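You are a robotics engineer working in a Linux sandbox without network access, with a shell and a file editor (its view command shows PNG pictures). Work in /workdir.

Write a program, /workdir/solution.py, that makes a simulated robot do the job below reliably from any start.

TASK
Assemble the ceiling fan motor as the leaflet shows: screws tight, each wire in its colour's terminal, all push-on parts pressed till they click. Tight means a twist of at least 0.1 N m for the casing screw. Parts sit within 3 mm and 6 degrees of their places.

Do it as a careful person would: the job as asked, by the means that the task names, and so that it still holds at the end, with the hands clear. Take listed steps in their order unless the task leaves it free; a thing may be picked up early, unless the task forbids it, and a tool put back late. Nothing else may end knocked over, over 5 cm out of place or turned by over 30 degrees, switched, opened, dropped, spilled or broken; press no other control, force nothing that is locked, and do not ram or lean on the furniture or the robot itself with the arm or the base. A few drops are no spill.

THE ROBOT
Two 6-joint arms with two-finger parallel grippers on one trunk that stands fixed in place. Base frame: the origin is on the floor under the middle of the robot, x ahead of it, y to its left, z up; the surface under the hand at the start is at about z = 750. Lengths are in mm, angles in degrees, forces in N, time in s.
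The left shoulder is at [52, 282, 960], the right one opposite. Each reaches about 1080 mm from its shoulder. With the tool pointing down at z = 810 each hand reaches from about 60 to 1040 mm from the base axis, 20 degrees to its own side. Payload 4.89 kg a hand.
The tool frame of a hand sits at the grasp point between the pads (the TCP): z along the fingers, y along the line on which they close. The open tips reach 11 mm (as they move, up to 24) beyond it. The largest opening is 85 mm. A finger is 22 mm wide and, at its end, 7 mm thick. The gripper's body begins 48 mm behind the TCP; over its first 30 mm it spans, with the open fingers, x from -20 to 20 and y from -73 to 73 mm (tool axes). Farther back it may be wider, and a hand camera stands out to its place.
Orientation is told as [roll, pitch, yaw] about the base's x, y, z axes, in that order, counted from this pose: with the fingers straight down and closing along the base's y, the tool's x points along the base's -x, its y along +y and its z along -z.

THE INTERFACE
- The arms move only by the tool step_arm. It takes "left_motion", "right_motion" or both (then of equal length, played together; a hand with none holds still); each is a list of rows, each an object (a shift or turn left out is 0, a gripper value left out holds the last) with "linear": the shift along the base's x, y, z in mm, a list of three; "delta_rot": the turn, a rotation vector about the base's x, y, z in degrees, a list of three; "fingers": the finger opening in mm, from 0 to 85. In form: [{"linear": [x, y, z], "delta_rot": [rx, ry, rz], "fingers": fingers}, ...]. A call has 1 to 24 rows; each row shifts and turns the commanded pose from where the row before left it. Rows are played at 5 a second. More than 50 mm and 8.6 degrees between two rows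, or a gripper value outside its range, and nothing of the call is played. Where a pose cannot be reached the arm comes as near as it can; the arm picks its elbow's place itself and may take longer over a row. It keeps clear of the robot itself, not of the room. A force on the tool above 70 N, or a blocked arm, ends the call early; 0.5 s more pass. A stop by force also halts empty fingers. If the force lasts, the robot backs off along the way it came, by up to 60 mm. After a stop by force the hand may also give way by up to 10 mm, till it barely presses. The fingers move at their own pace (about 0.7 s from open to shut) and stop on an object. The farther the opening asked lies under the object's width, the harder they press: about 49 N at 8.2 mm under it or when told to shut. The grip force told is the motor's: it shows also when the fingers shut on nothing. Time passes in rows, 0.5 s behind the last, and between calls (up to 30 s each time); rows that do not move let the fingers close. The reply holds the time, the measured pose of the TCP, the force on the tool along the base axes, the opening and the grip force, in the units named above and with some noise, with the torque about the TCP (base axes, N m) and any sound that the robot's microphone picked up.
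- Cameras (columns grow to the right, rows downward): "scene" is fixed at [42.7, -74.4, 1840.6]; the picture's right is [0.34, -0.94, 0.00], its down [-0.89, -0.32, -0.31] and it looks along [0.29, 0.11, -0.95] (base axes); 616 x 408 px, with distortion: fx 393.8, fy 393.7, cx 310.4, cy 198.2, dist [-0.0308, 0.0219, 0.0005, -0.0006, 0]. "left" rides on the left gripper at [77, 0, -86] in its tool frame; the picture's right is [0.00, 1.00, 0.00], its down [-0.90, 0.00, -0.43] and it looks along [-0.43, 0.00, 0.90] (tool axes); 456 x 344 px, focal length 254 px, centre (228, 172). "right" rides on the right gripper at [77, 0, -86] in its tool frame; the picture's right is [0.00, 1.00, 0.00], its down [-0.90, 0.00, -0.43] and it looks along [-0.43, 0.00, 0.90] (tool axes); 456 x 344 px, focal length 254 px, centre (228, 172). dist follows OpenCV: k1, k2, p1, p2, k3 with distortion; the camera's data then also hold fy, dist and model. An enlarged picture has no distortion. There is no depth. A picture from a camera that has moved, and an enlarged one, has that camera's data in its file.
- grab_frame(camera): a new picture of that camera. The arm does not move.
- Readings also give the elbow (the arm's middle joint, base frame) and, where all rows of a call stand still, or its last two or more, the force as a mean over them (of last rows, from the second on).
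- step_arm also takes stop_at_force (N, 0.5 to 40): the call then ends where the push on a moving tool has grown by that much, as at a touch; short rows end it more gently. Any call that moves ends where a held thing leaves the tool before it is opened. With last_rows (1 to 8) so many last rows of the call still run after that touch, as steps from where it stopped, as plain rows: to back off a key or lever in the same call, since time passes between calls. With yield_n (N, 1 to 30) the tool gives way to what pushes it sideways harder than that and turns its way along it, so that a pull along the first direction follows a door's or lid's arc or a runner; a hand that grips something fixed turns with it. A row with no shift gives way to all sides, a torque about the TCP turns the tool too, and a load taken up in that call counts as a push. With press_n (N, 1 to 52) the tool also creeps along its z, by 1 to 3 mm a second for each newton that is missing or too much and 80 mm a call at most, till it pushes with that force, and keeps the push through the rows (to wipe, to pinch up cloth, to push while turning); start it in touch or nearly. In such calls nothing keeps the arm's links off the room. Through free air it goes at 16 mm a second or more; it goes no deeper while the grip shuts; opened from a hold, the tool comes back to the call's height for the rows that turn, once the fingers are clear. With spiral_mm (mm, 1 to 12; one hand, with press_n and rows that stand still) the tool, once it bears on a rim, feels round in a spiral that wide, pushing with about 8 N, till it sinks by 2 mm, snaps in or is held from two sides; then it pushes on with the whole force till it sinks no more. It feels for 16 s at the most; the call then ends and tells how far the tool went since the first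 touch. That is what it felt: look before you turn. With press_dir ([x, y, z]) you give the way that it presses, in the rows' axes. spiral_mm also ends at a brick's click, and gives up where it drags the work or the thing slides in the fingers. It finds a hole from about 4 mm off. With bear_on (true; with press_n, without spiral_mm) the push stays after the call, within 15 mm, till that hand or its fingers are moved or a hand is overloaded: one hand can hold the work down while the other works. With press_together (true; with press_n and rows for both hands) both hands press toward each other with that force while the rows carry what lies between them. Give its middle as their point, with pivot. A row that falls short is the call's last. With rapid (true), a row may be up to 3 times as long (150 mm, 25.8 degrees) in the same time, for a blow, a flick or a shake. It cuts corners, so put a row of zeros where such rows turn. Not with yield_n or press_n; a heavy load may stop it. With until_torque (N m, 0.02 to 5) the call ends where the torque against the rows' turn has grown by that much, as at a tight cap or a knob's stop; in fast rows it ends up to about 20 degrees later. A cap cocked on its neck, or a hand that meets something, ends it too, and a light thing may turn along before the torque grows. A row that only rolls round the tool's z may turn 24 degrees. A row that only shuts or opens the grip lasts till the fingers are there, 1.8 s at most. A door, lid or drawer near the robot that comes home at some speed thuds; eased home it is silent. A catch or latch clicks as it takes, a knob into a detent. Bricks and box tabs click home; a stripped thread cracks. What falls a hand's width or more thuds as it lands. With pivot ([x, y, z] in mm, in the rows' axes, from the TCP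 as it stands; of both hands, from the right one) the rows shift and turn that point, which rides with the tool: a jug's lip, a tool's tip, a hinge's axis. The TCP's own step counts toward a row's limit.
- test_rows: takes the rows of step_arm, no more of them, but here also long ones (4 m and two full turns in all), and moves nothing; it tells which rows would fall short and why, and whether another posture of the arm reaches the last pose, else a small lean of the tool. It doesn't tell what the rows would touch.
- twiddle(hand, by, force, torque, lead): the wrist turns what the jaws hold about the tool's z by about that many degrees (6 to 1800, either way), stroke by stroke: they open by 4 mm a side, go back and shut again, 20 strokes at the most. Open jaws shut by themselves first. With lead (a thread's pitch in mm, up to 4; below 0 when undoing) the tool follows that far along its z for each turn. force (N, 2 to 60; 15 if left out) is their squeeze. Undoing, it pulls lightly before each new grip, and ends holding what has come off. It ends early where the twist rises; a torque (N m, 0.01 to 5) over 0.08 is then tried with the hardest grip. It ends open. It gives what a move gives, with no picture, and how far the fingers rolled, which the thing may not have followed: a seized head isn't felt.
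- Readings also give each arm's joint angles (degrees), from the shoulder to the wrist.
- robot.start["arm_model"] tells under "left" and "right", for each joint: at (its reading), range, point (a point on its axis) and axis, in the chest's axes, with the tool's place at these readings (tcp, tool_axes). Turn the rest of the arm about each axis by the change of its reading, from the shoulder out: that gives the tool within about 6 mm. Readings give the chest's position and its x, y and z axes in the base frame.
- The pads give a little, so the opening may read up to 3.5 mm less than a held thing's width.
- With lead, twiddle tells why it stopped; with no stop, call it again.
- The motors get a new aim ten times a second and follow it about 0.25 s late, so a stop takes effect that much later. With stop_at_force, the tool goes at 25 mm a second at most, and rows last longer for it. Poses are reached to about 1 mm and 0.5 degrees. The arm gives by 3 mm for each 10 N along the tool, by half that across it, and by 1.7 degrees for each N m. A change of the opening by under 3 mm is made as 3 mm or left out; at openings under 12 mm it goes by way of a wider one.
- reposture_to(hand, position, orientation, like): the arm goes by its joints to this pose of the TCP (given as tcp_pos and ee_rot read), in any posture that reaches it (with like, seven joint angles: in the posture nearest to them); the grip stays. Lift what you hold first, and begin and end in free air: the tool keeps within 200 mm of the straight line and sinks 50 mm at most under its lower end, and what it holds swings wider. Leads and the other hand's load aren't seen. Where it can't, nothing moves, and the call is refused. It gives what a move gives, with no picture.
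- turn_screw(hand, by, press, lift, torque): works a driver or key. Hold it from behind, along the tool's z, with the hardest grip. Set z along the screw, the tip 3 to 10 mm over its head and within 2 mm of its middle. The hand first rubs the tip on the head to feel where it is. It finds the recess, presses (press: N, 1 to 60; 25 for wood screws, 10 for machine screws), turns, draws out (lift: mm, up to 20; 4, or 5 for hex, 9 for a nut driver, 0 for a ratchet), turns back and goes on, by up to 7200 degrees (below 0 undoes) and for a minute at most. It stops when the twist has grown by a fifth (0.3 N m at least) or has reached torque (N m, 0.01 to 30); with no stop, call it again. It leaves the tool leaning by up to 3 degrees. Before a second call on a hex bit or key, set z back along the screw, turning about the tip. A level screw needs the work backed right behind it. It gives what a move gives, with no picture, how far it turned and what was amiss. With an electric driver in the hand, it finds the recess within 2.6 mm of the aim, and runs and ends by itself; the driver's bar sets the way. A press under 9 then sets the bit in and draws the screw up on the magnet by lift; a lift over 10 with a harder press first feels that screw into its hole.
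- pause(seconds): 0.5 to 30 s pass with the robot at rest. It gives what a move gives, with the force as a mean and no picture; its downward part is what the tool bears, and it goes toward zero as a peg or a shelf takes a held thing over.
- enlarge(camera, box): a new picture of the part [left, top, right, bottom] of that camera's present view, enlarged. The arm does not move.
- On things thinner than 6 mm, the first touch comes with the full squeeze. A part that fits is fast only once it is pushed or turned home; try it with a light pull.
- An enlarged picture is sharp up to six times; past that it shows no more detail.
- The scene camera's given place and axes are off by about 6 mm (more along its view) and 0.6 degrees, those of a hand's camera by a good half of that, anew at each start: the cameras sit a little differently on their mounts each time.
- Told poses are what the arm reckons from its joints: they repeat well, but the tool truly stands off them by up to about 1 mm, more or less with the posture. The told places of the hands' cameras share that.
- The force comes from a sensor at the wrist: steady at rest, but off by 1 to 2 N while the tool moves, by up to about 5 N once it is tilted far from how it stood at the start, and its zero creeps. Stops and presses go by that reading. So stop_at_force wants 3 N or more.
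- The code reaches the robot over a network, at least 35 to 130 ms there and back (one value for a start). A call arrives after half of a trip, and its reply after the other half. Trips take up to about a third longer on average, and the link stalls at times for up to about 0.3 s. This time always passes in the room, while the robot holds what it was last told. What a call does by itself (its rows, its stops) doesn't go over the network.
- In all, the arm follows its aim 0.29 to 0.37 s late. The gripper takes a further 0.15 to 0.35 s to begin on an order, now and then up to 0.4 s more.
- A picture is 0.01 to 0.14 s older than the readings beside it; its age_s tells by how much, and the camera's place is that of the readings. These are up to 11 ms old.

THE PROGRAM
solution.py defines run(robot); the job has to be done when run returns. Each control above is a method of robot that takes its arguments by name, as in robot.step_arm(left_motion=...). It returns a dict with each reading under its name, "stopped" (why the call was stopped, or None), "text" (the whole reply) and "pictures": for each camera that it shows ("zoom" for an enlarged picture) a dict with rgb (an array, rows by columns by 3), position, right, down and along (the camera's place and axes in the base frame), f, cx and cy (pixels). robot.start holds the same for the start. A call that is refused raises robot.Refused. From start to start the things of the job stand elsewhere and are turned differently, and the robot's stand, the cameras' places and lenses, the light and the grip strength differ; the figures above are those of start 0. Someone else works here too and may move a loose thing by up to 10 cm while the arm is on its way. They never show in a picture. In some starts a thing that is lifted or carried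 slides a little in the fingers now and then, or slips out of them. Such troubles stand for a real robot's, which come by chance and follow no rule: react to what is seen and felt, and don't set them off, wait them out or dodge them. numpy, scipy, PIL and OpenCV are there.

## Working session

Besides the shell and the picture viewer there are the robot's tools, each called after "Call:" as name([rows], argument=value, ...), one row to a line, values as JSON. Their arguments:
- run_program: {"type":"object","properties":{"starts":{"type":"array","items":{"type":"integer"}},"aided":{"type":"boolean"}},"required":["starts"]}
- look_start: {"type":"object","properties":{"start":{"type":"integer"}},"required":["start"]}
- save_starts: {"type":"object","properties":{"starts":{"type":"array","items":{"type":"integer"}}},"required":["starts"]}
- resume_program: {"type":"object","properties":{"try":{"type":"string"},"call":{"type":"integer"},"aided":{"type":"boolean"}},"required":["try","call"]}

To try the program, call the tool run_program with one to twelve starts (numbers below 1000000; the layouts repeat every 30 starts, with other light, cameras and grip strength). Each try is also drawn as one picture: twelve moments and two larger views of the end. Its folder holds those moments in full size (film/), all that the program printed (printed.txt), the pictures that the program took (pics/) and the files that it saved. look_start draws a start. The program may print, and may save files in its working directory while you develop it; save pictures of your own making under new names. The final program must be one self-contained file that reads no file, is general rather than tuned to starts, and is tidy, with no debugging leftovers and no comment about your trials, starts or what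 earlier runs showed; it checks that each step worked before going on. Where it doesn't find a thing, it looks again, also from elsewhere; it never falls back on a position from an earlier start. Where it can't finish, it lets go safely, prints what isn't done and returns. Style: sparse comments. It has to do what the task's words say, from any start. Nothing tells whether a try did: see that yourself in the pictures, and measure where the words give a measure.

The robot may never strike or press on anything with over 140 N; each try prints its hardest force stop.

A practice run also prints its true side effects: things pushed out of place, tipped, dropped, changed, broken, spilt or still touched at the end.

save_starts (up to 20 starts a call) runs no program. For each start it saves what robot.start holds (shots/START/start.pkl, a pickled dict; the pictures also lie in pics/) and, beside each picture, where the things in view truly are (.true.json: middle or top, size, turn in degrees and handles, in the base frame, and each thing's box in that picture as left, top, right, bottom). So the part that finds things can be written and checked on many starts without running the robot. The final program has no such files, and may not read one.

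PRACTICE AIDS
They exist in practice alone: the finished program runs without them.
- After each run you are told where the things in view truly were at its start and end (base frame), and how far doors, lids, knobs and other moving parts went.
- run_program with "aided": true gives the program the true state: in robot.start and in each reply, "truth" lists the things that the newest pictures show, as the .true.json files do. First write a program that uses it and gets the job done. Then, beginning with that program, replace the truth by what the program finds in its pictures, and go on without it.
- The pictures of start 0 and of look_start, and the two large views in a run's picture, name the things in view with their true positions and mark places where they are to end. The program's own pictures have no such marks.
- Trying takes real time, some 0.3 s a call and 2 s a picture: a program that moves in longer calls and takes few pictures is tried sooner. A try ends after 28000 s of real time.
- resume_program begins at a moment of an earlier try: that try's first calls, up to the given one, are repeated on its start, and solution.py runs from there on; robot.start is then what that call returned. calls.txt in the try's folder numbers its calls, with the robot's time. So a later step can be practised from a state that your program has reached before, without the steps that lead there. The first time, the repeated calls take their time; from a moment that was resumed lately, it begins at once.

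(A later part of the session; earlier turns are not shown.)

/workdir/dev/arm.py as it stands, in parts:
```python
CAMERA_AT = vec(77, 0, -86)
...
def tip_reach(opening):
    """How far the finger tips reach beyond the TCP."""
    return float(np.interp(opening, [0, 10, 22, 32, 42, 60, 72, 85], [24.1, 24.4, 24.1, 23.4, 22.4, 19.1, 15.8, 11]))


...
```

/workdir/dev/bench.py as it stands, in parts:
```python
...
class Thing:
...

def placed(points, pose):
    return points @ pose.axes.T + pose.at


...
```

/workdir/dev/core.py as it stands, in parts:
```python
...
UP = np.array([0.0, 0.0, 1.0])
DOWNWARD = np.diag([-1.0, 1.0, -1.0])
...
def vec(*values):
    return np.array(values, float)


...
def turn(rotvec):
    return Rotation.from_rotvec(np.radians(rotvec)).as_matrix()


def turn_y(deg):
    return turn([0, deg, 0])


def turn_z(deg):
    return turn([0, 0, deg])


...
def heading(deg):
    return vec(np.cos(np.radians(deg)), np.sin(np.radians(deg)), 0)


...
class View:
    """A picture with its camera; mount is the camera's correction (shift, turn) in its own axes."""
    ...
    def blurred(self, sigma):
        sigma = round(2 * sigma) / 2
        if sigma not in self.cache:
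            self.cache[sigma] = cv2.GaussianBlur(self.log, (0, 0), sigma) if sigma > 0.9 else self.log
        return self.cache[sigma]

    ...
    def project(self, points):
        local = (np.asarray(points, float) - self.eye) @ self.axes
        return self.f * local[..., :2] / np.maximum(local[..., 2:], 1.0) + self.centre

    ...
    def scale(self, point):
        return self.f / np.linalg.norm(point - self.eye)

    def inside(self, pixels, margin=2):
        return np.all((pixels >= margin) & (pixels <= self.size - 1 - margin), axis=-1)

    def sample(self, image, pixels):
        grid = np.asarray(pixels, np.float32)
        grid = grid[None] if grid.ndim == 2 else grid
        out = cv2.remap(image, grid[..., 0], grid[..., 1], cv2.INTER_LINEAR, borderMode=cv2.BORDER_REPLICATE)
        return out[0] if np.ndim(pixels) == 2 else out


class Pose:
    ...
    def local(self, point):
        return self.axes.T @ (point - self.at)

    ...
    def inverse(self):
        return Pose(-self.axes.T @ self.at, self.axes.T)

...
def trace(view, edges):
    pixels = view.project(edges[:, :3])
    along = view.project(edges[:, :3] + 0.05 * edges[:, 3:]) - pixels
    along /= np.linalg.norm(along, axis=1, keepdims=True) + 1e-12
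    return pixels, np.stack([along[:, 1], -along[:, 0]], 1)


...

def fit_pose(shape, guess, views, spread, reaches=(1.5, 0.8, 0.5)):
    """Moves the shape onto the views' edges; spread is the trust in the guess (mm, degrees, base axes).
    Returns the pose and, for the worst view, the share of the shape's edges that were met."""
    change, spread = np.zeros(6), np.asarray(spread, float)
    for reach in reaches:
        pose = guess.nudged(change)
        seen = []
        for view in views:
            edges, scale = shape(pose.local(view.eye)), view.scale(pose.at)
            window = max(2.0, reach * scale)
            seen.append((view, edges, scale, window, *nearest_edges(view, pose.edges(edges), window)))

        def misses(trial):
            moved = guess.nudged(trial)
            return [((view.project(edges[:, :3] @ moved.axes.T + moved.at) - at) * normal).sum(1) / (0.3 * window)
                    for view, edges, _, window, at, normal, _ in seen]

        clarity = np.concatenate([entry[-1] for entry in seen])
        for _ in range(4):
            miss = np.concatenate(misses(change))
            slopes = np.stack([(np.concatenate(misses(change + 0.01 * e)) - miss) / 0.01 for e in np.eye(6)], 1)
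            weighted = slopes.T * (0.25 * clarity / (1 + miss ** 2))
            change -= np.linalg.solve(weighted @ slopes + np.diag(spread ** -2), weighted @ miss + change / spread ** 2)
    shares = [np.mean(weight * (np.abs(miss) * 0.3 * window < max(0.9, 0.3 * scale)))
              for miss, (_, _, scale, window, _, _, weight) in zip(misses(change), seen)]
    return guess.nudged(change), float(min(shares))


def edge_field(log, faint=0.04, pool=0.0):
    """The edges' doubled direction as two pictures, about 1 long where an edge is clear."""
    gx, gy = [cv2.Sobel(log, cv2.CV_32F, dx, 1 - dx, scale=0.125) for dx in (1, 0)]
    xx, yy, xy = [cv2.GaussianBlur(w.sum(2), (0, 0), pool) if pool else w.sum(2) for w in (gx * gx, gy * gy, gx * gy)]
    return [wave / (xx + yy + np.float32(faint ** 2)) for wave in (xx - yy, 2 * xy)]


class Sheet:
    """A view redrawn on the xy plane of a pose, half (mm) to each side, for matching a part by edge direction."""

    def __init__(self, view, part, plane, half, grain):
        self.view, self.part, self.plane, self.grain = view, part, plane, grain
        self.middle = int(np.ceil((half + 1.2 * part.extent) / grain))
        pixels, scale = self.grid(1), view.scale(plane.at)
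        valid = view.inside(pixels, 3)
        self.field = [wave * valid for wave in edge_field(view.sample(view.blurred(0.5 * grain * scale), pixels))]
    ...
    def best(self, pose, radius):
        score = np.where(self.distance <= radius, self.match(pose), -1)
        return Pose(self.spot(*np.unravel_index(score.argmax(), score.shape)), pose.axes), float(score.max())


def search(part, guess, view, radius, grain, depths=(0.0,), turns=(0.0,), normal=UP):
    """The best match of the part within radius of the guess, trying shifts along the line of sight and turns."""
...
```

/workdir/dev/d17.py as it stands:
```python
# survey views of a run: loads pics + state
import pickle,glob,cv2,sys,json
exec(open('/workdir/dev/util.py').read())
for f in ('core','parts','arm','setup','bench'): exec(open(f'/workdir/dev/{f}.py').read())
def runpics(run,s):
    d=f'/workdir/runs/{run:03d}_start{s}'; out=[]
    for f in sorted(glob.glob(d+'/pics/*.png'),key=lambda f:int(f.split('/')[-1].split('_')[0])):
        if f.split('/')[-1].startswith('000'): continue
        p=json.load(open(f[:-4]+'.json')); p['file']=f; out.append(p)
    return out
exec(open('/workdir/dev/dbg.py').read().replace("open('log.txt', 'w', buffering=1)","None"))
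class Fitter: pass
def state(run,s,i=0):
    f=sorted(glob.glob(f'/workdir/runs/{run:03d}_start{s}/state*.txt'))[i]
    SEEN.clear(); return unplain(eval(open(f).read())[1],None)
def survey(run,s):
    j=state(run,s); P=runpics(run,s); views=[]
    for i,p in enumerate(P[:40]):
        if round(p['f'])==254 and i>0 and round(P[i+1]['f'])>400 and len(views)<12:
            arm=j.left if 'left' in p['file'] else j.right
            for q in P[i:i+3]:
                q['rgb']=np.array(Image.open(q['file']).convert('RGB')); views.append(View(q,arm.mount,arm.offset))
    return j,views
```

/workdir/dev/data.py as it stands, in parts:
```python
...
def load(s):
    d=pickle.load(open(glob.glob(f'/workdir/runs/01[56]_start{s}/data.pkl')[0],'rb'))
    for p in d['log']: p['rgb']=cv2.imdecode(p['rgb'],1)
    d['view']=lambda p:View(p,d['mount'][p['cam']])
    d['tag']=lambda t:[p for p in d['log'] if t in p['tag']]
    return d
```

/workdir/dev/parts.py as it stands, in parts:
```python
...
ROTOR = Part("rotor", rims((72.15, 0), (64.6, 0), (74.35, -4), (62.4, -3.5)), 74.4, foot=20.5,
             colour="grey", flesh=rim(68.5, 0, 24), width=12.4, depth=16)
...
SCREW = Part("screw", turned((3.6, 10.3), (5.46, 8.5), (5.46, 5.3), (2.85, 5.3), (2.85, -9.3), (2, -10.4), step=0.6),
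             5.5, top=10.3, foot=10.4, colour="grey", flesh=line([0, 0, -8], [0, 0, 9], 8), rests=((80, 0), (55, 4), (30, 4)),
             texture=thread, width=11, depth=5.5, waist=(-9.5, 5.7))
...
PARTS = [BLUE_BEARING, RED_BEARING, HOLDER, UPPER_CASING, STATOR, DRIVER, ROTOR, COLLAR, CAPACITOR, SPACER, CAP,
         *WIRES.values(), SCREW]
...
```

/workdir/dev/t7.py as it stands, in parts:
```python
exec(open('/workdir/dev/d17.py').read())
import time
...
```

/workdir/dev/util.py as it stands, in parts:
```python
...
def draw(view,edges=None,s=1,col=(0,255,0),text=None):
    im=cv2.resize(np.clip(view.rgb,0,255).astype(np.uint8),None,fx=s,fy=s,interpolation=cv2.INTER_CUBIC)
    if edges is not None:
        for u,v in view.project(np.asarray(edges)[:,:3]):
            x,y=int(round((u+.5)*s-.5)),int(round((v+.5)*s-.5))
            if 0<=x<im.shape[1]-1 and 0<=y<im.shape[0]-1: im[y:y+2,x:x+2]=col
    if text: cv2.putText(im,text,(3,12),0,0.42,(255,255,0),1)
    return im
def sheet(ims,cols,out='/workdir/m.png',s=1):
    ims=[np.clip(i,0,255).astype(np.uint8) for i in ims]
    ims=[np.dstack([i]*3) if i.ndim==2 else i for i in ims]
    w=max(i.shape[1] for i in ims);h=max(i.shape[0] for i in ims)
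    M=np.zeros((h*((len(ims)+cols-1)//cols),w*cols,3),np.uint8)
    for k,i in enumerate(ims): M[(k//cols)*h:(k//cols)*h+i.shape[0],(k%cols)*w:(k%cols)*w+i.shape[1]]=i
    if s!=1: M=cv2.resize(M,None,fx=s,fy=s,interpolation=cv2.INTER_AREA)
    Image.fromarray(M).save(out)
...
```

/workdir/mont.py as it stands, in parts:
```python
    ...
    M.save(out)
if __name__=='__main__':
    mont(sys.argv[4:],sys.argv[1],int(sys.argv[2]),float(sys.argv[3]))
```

```bash
cd /workdir && python3 - <<'E'
p='dev/core.py'; s=open(p).read()
s=s.replace("def fit_pose(shape, guess, views, spread, reaches=(1.5, 0.8, 0.5)):","def fit_pose(shape, guess, views, spread, reaches, start=np.zeros(6)):")
s=s.replace("change, spread = np.zeros(6), np.asarray(spread, float)","change, spread = np.array(start), np.asarray(spread, float)")
s=s.replace('''class Sheet:''','''def likely_changes(shape, guess, view, spread, blur, count=12000):
    """The few changes of the pose, out of many scattered by spread, that suit the view's edges best."""
    edges = guess.edges(shape(guess.local(view.eye)))
    edges = edges[np.linspace(0, len(edges) - 1, 120).astype(int)]
    angle = 2 * np.arctan2(*trace(view, edges)[1].T[::-1])
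    draws = np.random.default_rng(0).standard_t(4, (count, 6))
    changes = draws * spread
    turns = Rotation.from_rotvec(changes[:, 3:], degrees=True).as_matrix()
    pixels = view.project((edges[:, :3] - guess.at) @ turns.transpose(0, 2, 1) + guess.at + changes[:, None, :3])
    cosine, sine = [view.sample(wave, pixels) for wave in edge_field(view.blurred(blur * view.scale(guess.at)))]
    score = (cosine * np.cos(angle) + sine * np.sin(angle)).mean(1) - 0.01 * np.log1p(draws ** 2).sum(1)
    return changes[np.argsort(-score)[:6]]


class Sheet:''')
open(p,'w').write(s)

p='dev/bench.py'; s=open(p).read()
s=s.replace('''def placed(points, pose):''','''def behind_fingers(points, opening):
    """Which points (tool axes) the fingers hide from the hand's camera."""
    hidden = np.zeros(len(points), bool)
    for face in (-11, 11):
        share = (CAMERA_AT[0] - face) / np.maximum(CAMERA_AT[0] - points[:, :1], 1.0)
        _, y, z = (CAMERA_AT + share * (points - CAMERA_AT)).T
        back, out = tip_reach(opening) - z, np.abs(y) - opening / 2
        hidden |= (share[:, 0] < 1) & (back > -1) & (out > 0) & (out < 9 + back)
    return hidden


def gripped_pose(thing, view, opening):
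    """A held thing's pose in the tool, where it may have slid or swung between the pads; and the fit's quality."""
    part = thing.part
    pads = Pose((tip_reach(opening) - min(part.depth, 24) / 2) * UP)
    inner = pads.inverse() @ thing.pose

    def shape(eye):
        edges = inner.edges(part.shape(inner.local(eye)))
        return edges[~behind_fingers(edges[:, :3] + pads.at, opening)]

    spread = vec(1.0, 0.6, 1.5, 1.5 if part is ROTOR else 0.5, 2.0, 1.5 if part.period else 0.2)
    reaches = np.array([1.2, 0.8, 0.5]) * (0.6 + part.extent / 70)
    fits = [fit_pose(shape, pads, [view], 0.35 * spread, reaches, start)
            for start in likely_changes(shape, pads, view, spread, 0.3 + part.extent / 150)]
    pose, share = max(fits, key=lambda fit: fit[1])
    return pose @ inner, share


def placed(points, pose):''')
open(p,'w').write(s)
E
cat > dev/t8.py <<'E'
# in-hand fits on saved views: t8.py RUNGLOB
exec(open('/workdir/dev/d17.py').read())
import re,time
def mkview(v):
    x=View(dict(rgb=cv2.imdecode(v['rgb'],1),position=v['eye'],right=v['axes'][:,0],down=v['axes'][:,1],along=v['axes'][:,2],f=v['f'],cx=v['centre'][0]+.5,cy=v['centre'][1]+.5)); return x
def parse(t):
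    x,y,z,tilt,b,yaw=map(float,re.findall(r'-?[\d.]+',t)); ax=turn_z(b)@turn_y(tilt)@UP
    return Pose([x,y,z],turn(tilt*heading(b+90))@turn_z(yaw))
if __name__=='__main__':
  ims=[]
  for f in sorted(glob.glob(f'/workdir/runs/{sys.argv[1]}/d0*.pkl')):
    d=pickle.load(open(f,'rb'))
    if d['what']!='in hand' or (len(sys.argv)>2 and d['part'] not in sys.argv[2:]): continue
    n=int(f[-8:-4]); L=open(f[:-9]+'log.txt').read().split('\n')
    l=[x for x in L if x.startswith(f'#{n} ') and 'in hand' in x][0]
    op=float([re.search(r'op([\d.]+)',x).group(1) for x in L[:L.index(l)] if ' op' in x][-1])
    part=next(p for p in PARTS if p.name==d['part']); held=parse(re.findall('<.*?>',l)[0])
    if 'held' in d: held=Pose(*d['held'])
    elif part.period: held=Pose(held.at,d['pose'][1])
    v=mkview(d['views'][0]); t0=time.time(); pose,share=gripped_pose(Thing(part,held),v,op)
    print(f[14:-4],part.name,held.at,held.axis*57.3,'->',pose.at,pose.axis*57.3,f'{share:.2f} {time.time()-t0:.1f}s')
    e=pose.edges(part.shape(pose.local(v.eye))); ims.append(draw(v,e[~behind_fingers(e[:,:3],op)],text=f'{n}'))
  sheet(ims,5,s=0.8)
E
python3 dev/t8.py '017*'
```

```text
017_start2/d0070 screw [-9.7  0.6 21. ] [-56.77  -0.    -7.78] -> [-8.93  0.67 22.79] [-56.86   0.    -7.08] 0.60 0.2s
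017_start2/d0081 screw [ 0.   0.  29.2] [  0.   -0.  -57.3] -> [ 0.32 -0.09 29.54] [  0.09  -0.   -57.3 ] 0.63 0.2s
017_start4/d0107 screw [ 9.9  0.1 19.5] [57.1  -0.   -4.79] -> [10.35 -0.09 20.17] [57.12 -0.01 -4.6 ] 0.81 0.2s
017_start4/d0118 screw [ 0.   0.  29.2] [  0.   -0.  -57.3] -> [ 0.07 -0.86 29.1 ] [  0.59  -0.01 -57.3 ] 0.77 0.2s
017_start4/d0138 capacitor [ 8.3 -1.1 11.9] [57.3 -0.  -0.4] -> [ 7.8  -0.51 11.64] [57.29  0.01  0.96] 0.51 0.1s
017_start4/d0149 capacitor [ 0.   0.  29.8] [  0.   -0.  -57.3] -> [-0.61 -0.   30.05] [  0.25  -0.04 -57.3 ] 0.84 0.1s
017_start4/d0169 screwdriver [15.6 -0.3 13.4] [-57.13  -0.    -4.4 ] -> [15.69 -0.45 13.65] [-57.13  -0.07  -4.46] 0.46 0.2s
017_start4/d0181 screwdriver [ 0.   0.  77.4] [  0.   -0.  -57.3] -> [-0.83 -0.69 77.22] [  0.59   0.31 -57.3 ] 0.66 0.2s
017_start5/d0069 red bearing [-0.1  0.3 18.6] [  0.15   0.13 -57.3 ] -> [-0.01  0.33 18.59] [ -0.19   0.11 -57.3 ] 0.97 0.2s
017_start5/d0100 rotor [-1.7 68.2  7.4] [ -0.09   0.04 -57.3 ] -> [-0.3  67.96  7.75] [  0.78   0.12 -57.29] 0.37 0.1s
017_start5/d0157 stator [-1.1  0.7 75.6] [ -0.3    0.03 -57.3 ] -> [ 3.3   0.22 74.8 ] [ -4.05   0.19 -57.16] 0.63 0.2s
017_start5/d0191 spacer [-0.2 -0.3 27.7] [ -0.3   -0.02 -57.3 ] -> [-0.07  0.18 27.01] [ -0.85  -0.01 -57.29] 0.97 0.1s
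017_start5/d0217 upper casing [ 0.4 -0.3 52.6] [  0.41   0.52 -57.3 ] -> [-0.05 -0.   52.76] [  0.5    0.42 -57.3 ] 0.64 0.1s
017_start5/d0250 blue bearing [-0.3 -0.8 18.3] [  0.11   0.69 -57.3 ] -> [-0.46  0.36 18.24] [ -0.11   0.62 -57.3 ] 0.97 0.2s
017_start8/d0088 screw [-8.7 -0.1 22.2] [-56.99   0.    -5.99] -> [-8.04  0.37 23.57] [-57.03   0.01  -5.51] 0.74 0.2s
017_start8/d0099 screw [ 0.   0.  29.2] [  0.   -0.  -57.3] -> [ 0.55  0.06 30.15] [ -0.02   0.05 -57.3 ] 0.82 0.1s
017_start8/d0120 capacitor [ 8.3  0.7 12.5] [57.3 -0.   0.1] -> [ 7.74  0.33 12.86] [57.29 -0.02  0.94] 0.66 0.1s
017_start8/d0131 capacitor [ 0.   0.  29.8] [  0.   -0.  -57.3] -> [ 0.69  0.06 30.9 ] [ -0.36  -0.02 -57.3 ] 0.79 0.1s
017_start8/d0151 screwdriver [16.3  1.2 14. ] [-57.12  -0.    -4.5 ] -> [16.66  0.31 14.07] [-57.15  -0.04  -4.12] 0.51 0.2s
017_start8/d0163 screwdriver [ 0.   0.  77.4] [  0.   -0.  -57.3] -> [-0.32 -0.95 77.3 ] [  0.32   0.47 -57.3 ] 0.58 0.2s
```

View /workdir/m.png

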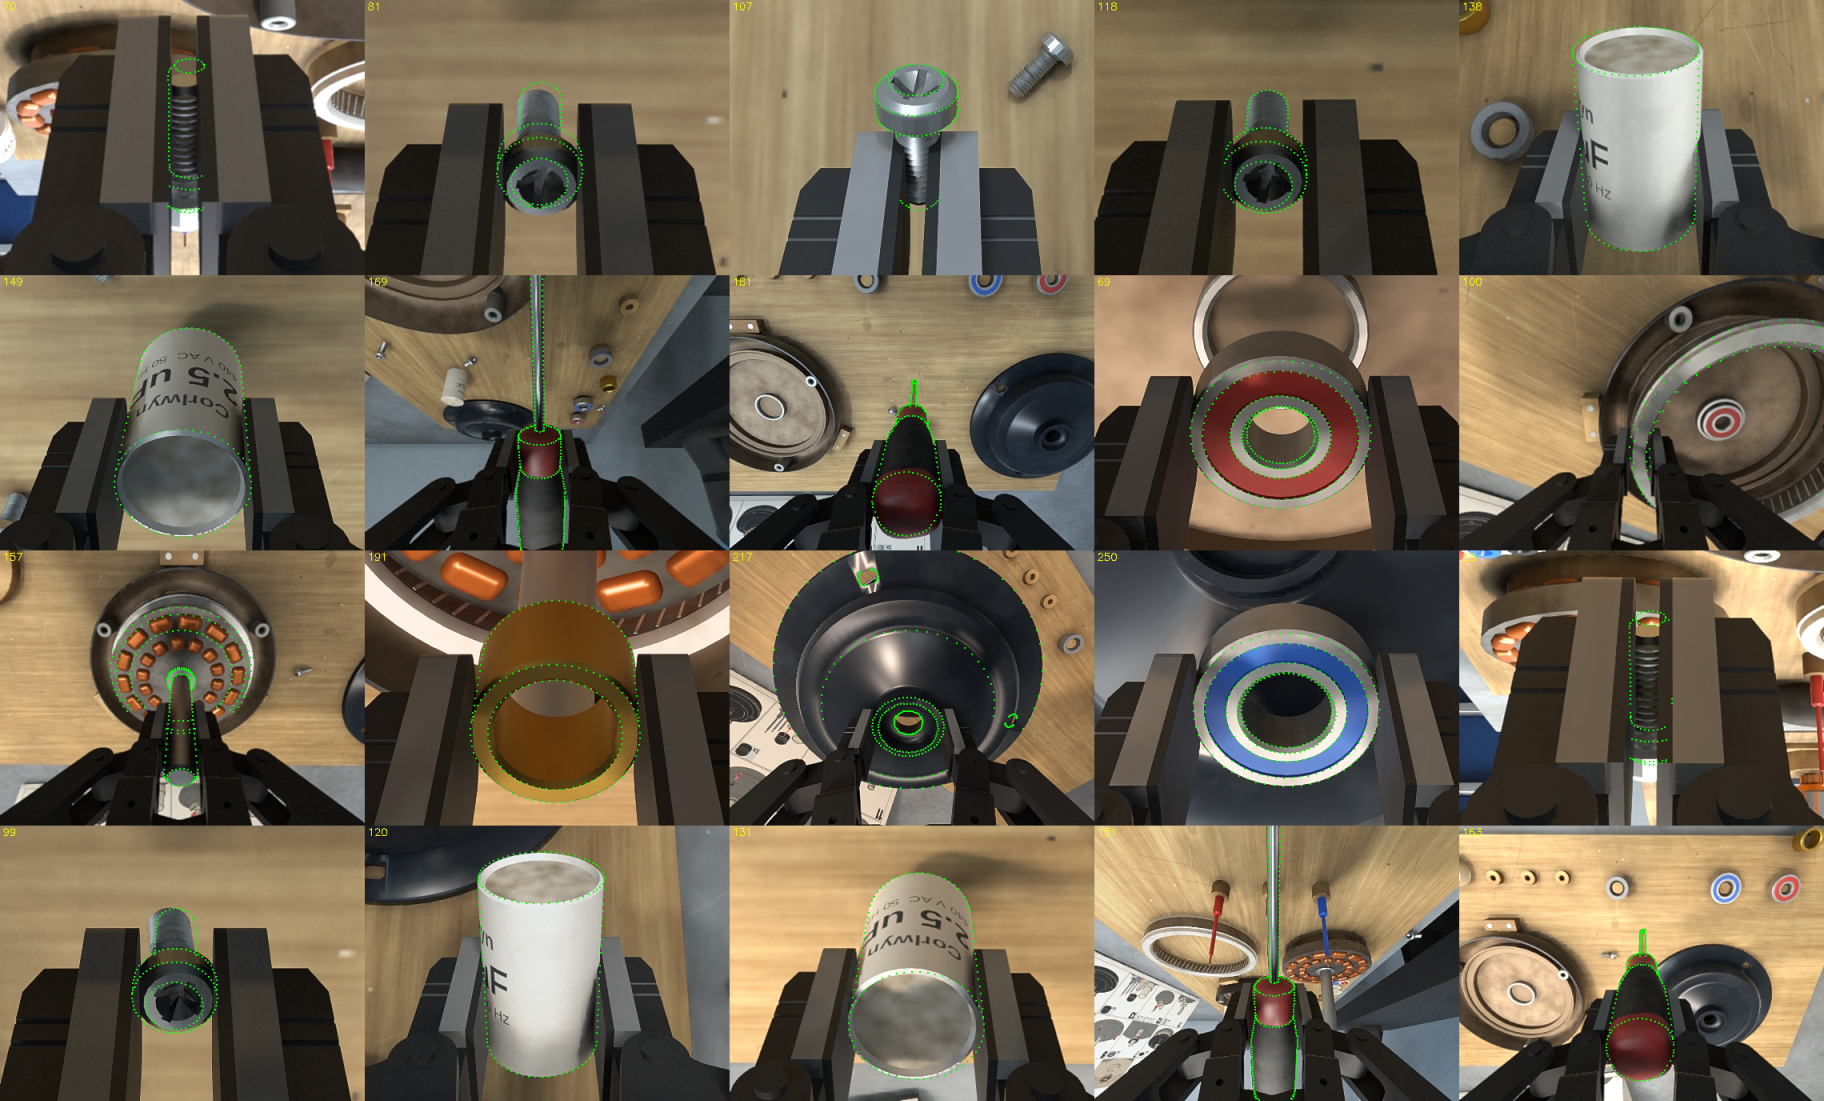

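```bash
cd /workdir && python3 - <<'E'
p='dev/bench.py'; s=open(p).read()
s=s.replace("spread = vec(1.0, 0.6, 1.5,","spread = vec(1.0, 0.8, 1.5,").replace("0.35 * spread","0.5 * spread")
s=s.replace("""        return edges[~behind_fingers(edges[:, :3] + pads.at, opening)]""","""        points = edges[:, :3] + pads.at
        return edges[~behind_fingers(points, opening) & view.inside(view.project(points))]""")
open(p,'w').write(s)
E
python3 dev/t8.py '017*' screw rotor stator screwdriver | cut -c8-200
```

```text
rt2/d0070 screw [-9.7  0.6 21. ] [-56.77  -0.    -7.78] -> [-8.35 -0.89 22.84] [-56.79  -0.01  -7.6 ] 0.57 0.3s
rt2/d0081 screw [ 0.   0.  29.2] [  0.   -0.  -57.3] -> [ 0.49 -0.09 29.65] [  0.1    0.08 -57.3 ] 0.63 0.2s
rt4/d0107 screw [ 9.9  0.1 19.5] [57.1  -0.   -4.79] -> [10.26 -0.11 20.46] [57.07 -0.02 -5.14] 0.82 0.2s
rt4/d0118 screw [ 0.   0.  29.2] [  0.   -0.  -57.3] -> [-0.06 -1.01 29.43] [  1.15  -0.12 -57.29] 0.79 0.2s
rt4/d0169 screwdriver [15.6 -0.3 13.4] [-57.13  -0.    -4.4 ] -> [15.85 -0.84 13.53] [-57.15  -0.    -4.21] 0.62 0.2s
rt4/d0181 screwdriver [ 0.   0.  77.4] [  0.   -0.  -57.3] -> [-1.16 -0.83 77.91] [  0.93   0.3  -57.29] 0.67 0.2s
rt5/d0100 rotor [-1.7 68.2  7.4] [ -0.09   0.04 -57.3 ] -> [-0.12 67.85  7.67] [  0.34   0.28 -57.3 ] 0.84 0.1s
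rt5/d0157 stator [-1.1  0.7 75.6] [ -0.3    0.03 -57.3 ] -> [ 3.47  0.16 74.82] [ -4.34   0.18 -57.14] 0.68 0.2s
rt8/d0088 screw [-8.7 -0.1 22.2] [-56.99   0.    -5.99] -> [-8.02  0.44 22.85] [-56.97   0.    -6.13] 0.69 0.2s
rt8/d0099 screw [ 0.   0.  29.2] [  0.   -0.  -57.3] -> [ 0.5   0.1  30.28] [ -0.14   0.08 -57.3 ] 0.83 0.2s
rt8/d0151 screwdriver [16.3  1.2 14. ] [-57.12  -0.    -4.5 ] -> [16.8   0.12 13.93] [-57.12  -0.11  -4.49] 0.73 0.2s
rt8/d0163 screwdriver [ 0.   0.  77.4] [  0.   -0.  -57.3] -> [-0.28 -1.3  77.4 ] [  0.32   0.65 -57.3 ] 0.65 0.2s
```

```bash
cd /workdir && cat > /tmp/a.py <<'E'
import sys; __name__='x'
exec(open('/workdir/dev/t8.py').read())
ims=[]
for s,n in ((2,81),(4,118),(8,99),(4,107)):
    d=pickle.load(open(f'/workdir/runs/017_start{s}/d{n:04d}.pkl','rb')); v=mkview(d['views'][0])
    old=Pose(*d['pose']); held=Pose([0,0,29.2],DOWNWARD) if n!=107 else old
    pose,share=gripped_pose(Thing(SCREW,held),v,10.6 if n!=107 else 5.5)
    v.rgb=255*(v.rgb/255)**0.6
    for p in (None,old,pose):
        ims.append(draw(v,None if p is None else p.edges(SCREW.shape(p.local(v.eye))),s=2)[120:600,280:640])
sheet(ims,6,s=0.85)
E
python3 /tmp/a.py
```

```text
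(no output)
```

View /workdir/m.png

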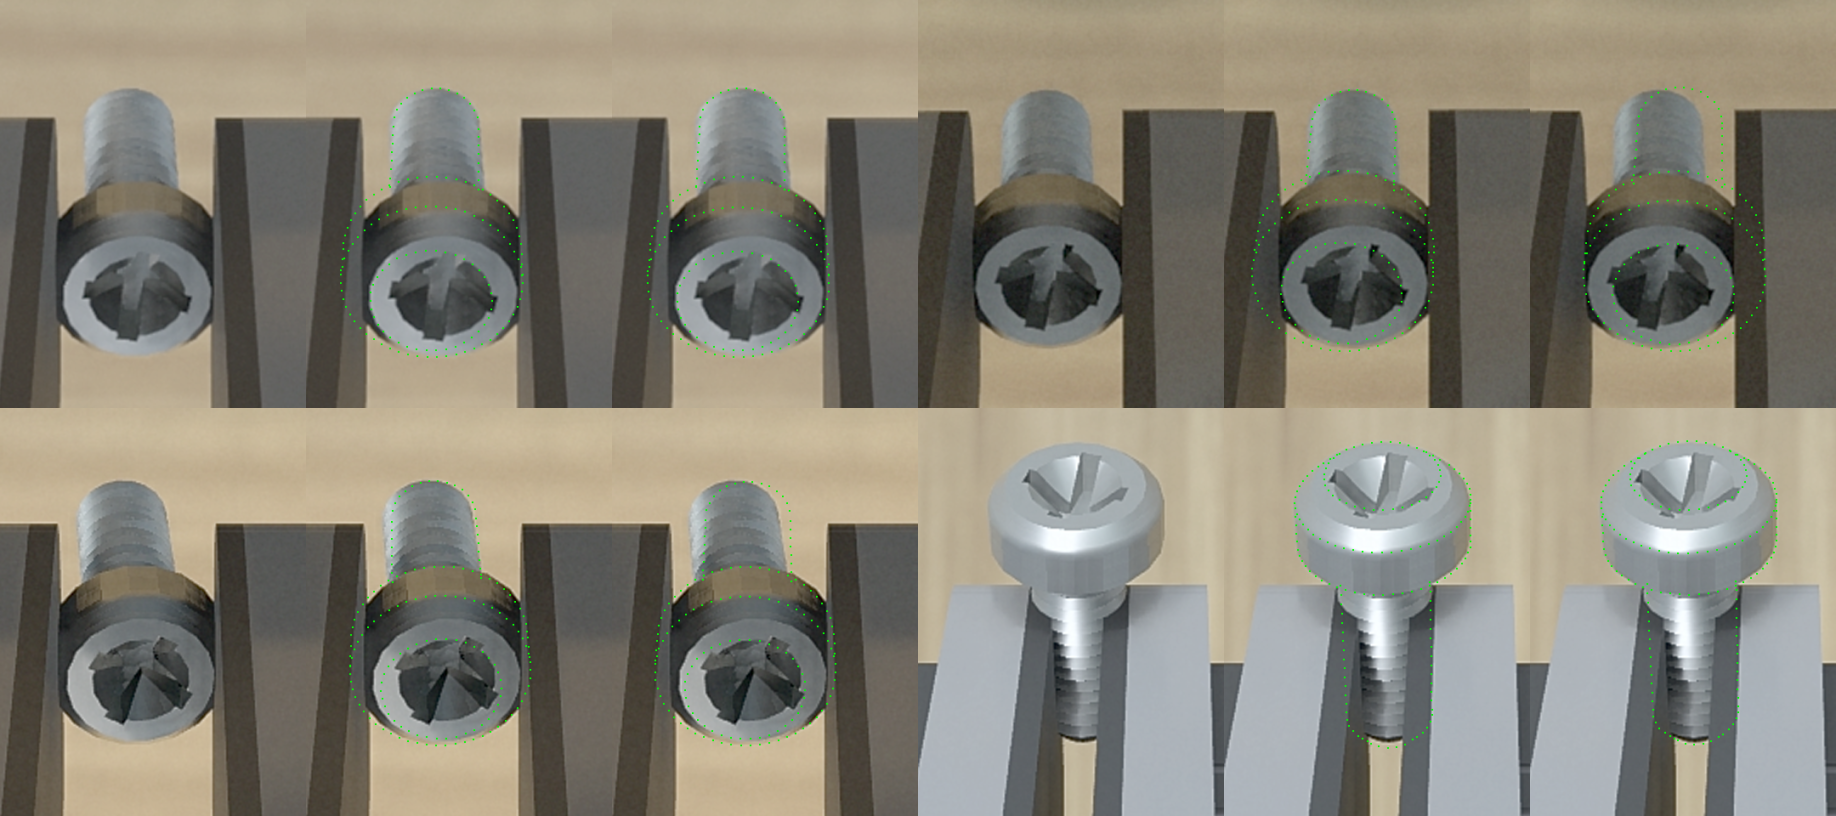

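```bash
cd /workdir && python3 - <<'E'
p='dev/bench.py'; s=open(p).read()
s=s.replace("share = (CAMERA_AT[0] - face) / np.maximum(CAMERA_AT[0] - points[:, :1], 1.0)","share = (CAMERA_AT[0] - face) / np.maximum(CAMERA_AT[0] - points[:, :1], CAMERA_AT[0] - face)")
s=s.replace("hidden |= (share[:, 0] < 1) & (back > -1) & (out > 0) & (out < 9 + back)","hidden |= (points[:, 0] < 11) & (back > -1) & (out > -0.7) & (out < 9 + back)")
s=s.replace("1.5 if part is ROTOR else 0.5","1.5 if part.depth < 10 or part is ROTOR else 0.5")
open(p,'w').write(s)
E
grep -h 'f=0 ' runs/017_start[248]/log.txt | sed 's/.* op/op/' | tr '\n' ' '; sed -i 's/10.6 if n!=107 else 5.5/9.4 if n!=107 else 4.5/' /tmp/a.py; python3 /tmp/a.py; cp m.png m2.png; python3 dev/t8.py '017*' | cut -c10-200
```

```text
op4.8  op10.9  op10.7  op4.8  op10.4  op26.6  op26.6  op27.4  op29.2  op11.2  op4.9  op10.8  op26.9  op27.3  op27.3  op29.7  2/d0070 screw [-9.7  0.6 21. ] [-56.77  -0.    -7.78] -> [-9.71  0.27 20.09] [-56.66   0.    -8.53] 0.88 0.1s
2/d0081 screw [ 0.   0.  29.2] [  0.   -0.  -57.3] -> [ 0.46 -0.14 29.63] [  0.19   1.   -57.29] 0.59 0.2s
4/d0107 screw [ 9.9  0.1 19.5] [57.1  -0.   -4.79] -> [10.25 -0.11 20.45] [57.08 -0.02 -5.07] 0.83 0.1s
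4/d0118 screw [ 0.   0.  29.2] [  0.   -0.  -57.3] -> [-0.06 -0.7  28.97] [ -0.37   0.79 -57.29] 0.77 0.1s
4/d0138 capacitor [ 8.3 -1.1 11.9] [57.3 -0.  -0.4] -> [ 7.48  0.22 12.04] [57.27  0.03  1.79] 0.68 0.1s
4/d0149 capacitor [ 0.   0.  29.8] [  0.   -0.  -57.3] -> [-0.78 -0.06 30.26] [  0.07  -0.2  -57.3 ] 0.93 0.1s
4/d0169 screwdriver [15.6 -0.3 13.4] [-57.13  -0.    -4.4 ] -> [15.85 -0.82 13.55] [-57.14  -0.    -4.26] 0.64 0.2s
4/d0181 screwdriver [ 0.   0.  77.4] [  0.   -0.  -57.3] -> [-1.14 -0.85 77.82] [  1.03   0.29 -57.29] 0.64 0.2s
5/d0069 red bearing [-0.1  0.3 18.6] [  0.15   0.13 -57.3 ] -> [ 0.04  0.33 18.51] [ -0.29   0.02 -57.3 ] 0.97 0.1s
5/d0100 rotor [-1.7 68.2  7.4] [ -0.09   0.04 -57.3 ] -> [-0.09 67.86  7.51] [  0.4    0.18 -57.3 ] 0.84 0.1s
5/d0157 stator [-1.1  0.7 75.6] [ -0.3    0.03 -57.3 ] -> [ 3.49  0.18 74.76] [ -4.29   0.21 -57.14] 0.69 0.1s
5/d0191 spacer [-0.2 -0.3 27.7] [ -0.3   -0.02 -57.3 ] -> [ 0.05  0.19 26.85] [ -0.92   0.1  -57.29] 0.98 0.1s
5/d0217 upper casing [ 0.4 -0.3 52.6] [  0.41   0.52 -57.3 ] -> [-0.04  0.09 52.73] [  0.46   0.42 -57.3 ] 0.72 0.1s
5/d0250 blue bearing [-0.3 -0.8 18.3] [  0.11   0.69 -57.3 ] -> [-0.44  0.37 18.22] [ -0.14   0.38 -57.3 ] 0.97 0.1s
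8/d0088 screw [-8.7 -0.1 22.2] [-56.99   0.    -5.99] -> [-8.15 -0.12 24.03] [-57.09   0.    -4.92] 0.79 0.1s
8/d0099 screw [ 0.   0.  29.2] [  0.   -0.  -57.3] -> [ 0.49 -0.06 30.16] [  0.06   0.64 -57.3 ] 0.78 0.2s
8/d0120 capacitor [ 8.3  0.7 12.5] [57.3 -0.   0.1] -> [ 7.38  0.32 13.25] [57.29 -0.02  1.29] 0.77 0.1s
8/d0131 capacitor [ 0.   0.  29.8] [  0.   -0.  -57.3] -> [ 0.65 -0.11 31.35] [  0.23  -0.29 -57.3 ] 0.81 0.1s
8/d0151 screwdriver [16.3  1.2 14. ] [-57.12  -0.    -4.5 ] -> [16.8   0.13 13.86] [-57.12  -0.1   -4.48] 0.71 0.2s
8/d0163 screwdriver [ 0.   0.  77.4] [  0.   -0.  -57.3] -> [-0.5  -1.41 78.03] [  0.51   0.57 -57.29] 0.68 0.2s
```

View /workdir/m2.png

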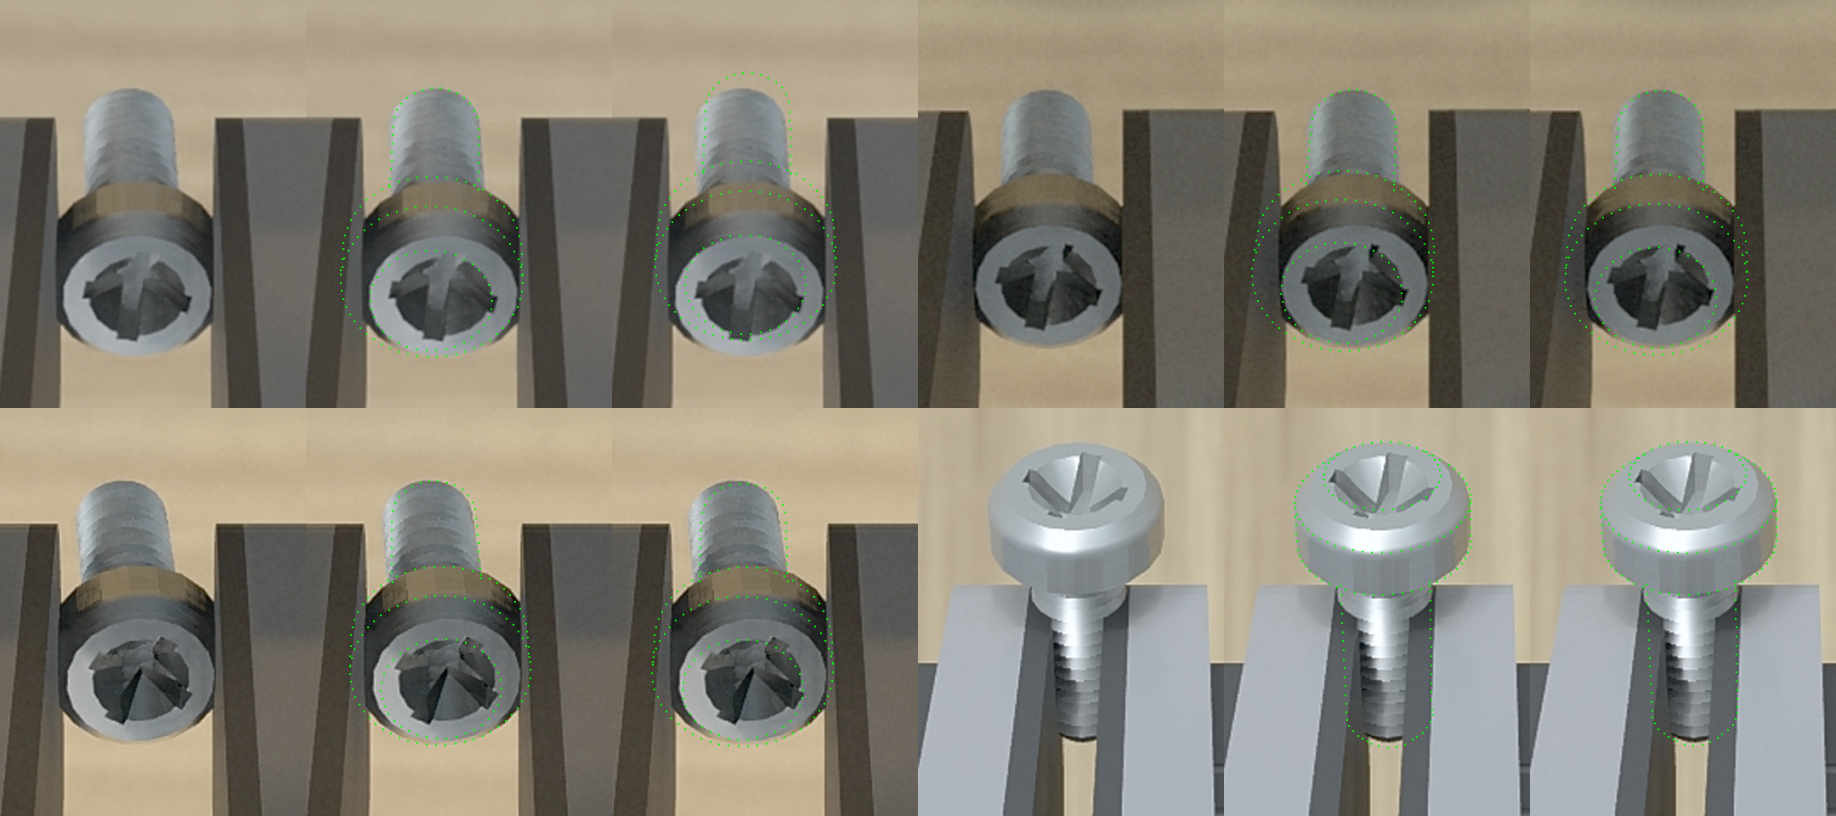

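```bash
cd /workdir && python3 - <<'E'
p='dev/core.py'; s=open(p).read()
s=s.replace('''    return changes[np.argsort(-score)[:6]]
''','''    best = []
    for i in np.argsort(-score)[:600]:
        if all(np.abs(pixels[i] - pixels[k]).mean() > 0.6 * blur * view.scale(guess.at) for k in best):
            best.append(i)
    return changes[best[:12]]
''')
open(p,'w').write(s)
E
python3 dev/t8.py '017*' | cut -c10-200 | awk '{print $1,$2,$(NF-1)}' | tr '\n' ';';  python3 dev/t8.py '017*' screw stator | cut -c10-200
```

```text
2/d0070 screw 0.88;2/d0081 screw 0.80;4/d0107 screw 0.83;4/d0118 screw 0.81;4/d0138 capacitor 0.80;4/d0149 capacitor 0.95;4/d0169 screwdriver 0.65;4/d0181 screwdriver 0.70;5/d0069 red 0.97;5/d0100 rotor 0.84;5/d0157 stator 0.70;5/d0191 spacer 0.98;5/d0217 upper 0.73;5/d0250 blue 0.97;8/d0088 screw 0.77;8/d0099 screw 0.78;8/d0120 capacitor 0.83;8/d0131 capacitor 0.81;8/d0151 screwdriver 0.73;8/d0163 screwdriver 0.73;2/d0070 screw [-9.7  0.6 21. ] [-56.77  -0.    -7.78] -> [-9.71  0.27 20.08] [-56.66   0.    -8.53] 0.88 0.2s
2/d0081 screw [ 0.   0.  29.2] [  0.   -0.  -57.3] -> [-0.62  0.12 28.72] [  0.13   1.02 -57.29] 0.80 0.2s
4/d0107 screw [ 9.9  0.1 19.5] [57.1  -0.   -4.79] -> [10.26 -0.11 20.48] [57.06 -0.02 -5.23] 0.83 0.2s
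4/d0118 screw [ 0.   0.  29.2] [  0.   -0.  -57.3] -> [-0.14 -0.8  29.2 ] [ -0.21   0.38 -57.3 ] 0.81 0.2s
5/d0157 stator [-1.1  0.7 75.6] [ -0.3    0.03 -57.3 ] -> [ 3.49  0.17 74.76] [ -4.3    0.23 -57.14] 0.70 0.2s
8/d0088 screw [-8.7 -0.1 22.2] [-56.99   0.    -5.99] -> [-8.13 -0.2  24.02] [-57.08   0.    -4.98] 0.77 0.2s
8/d0099 screw [ 0.   0.  29.2] [  0.   -0.  -57.3] -> [ 0.49 -0.06 30.16] [  0.06   0.64 -57.3 ] 0.78 0.2s
```

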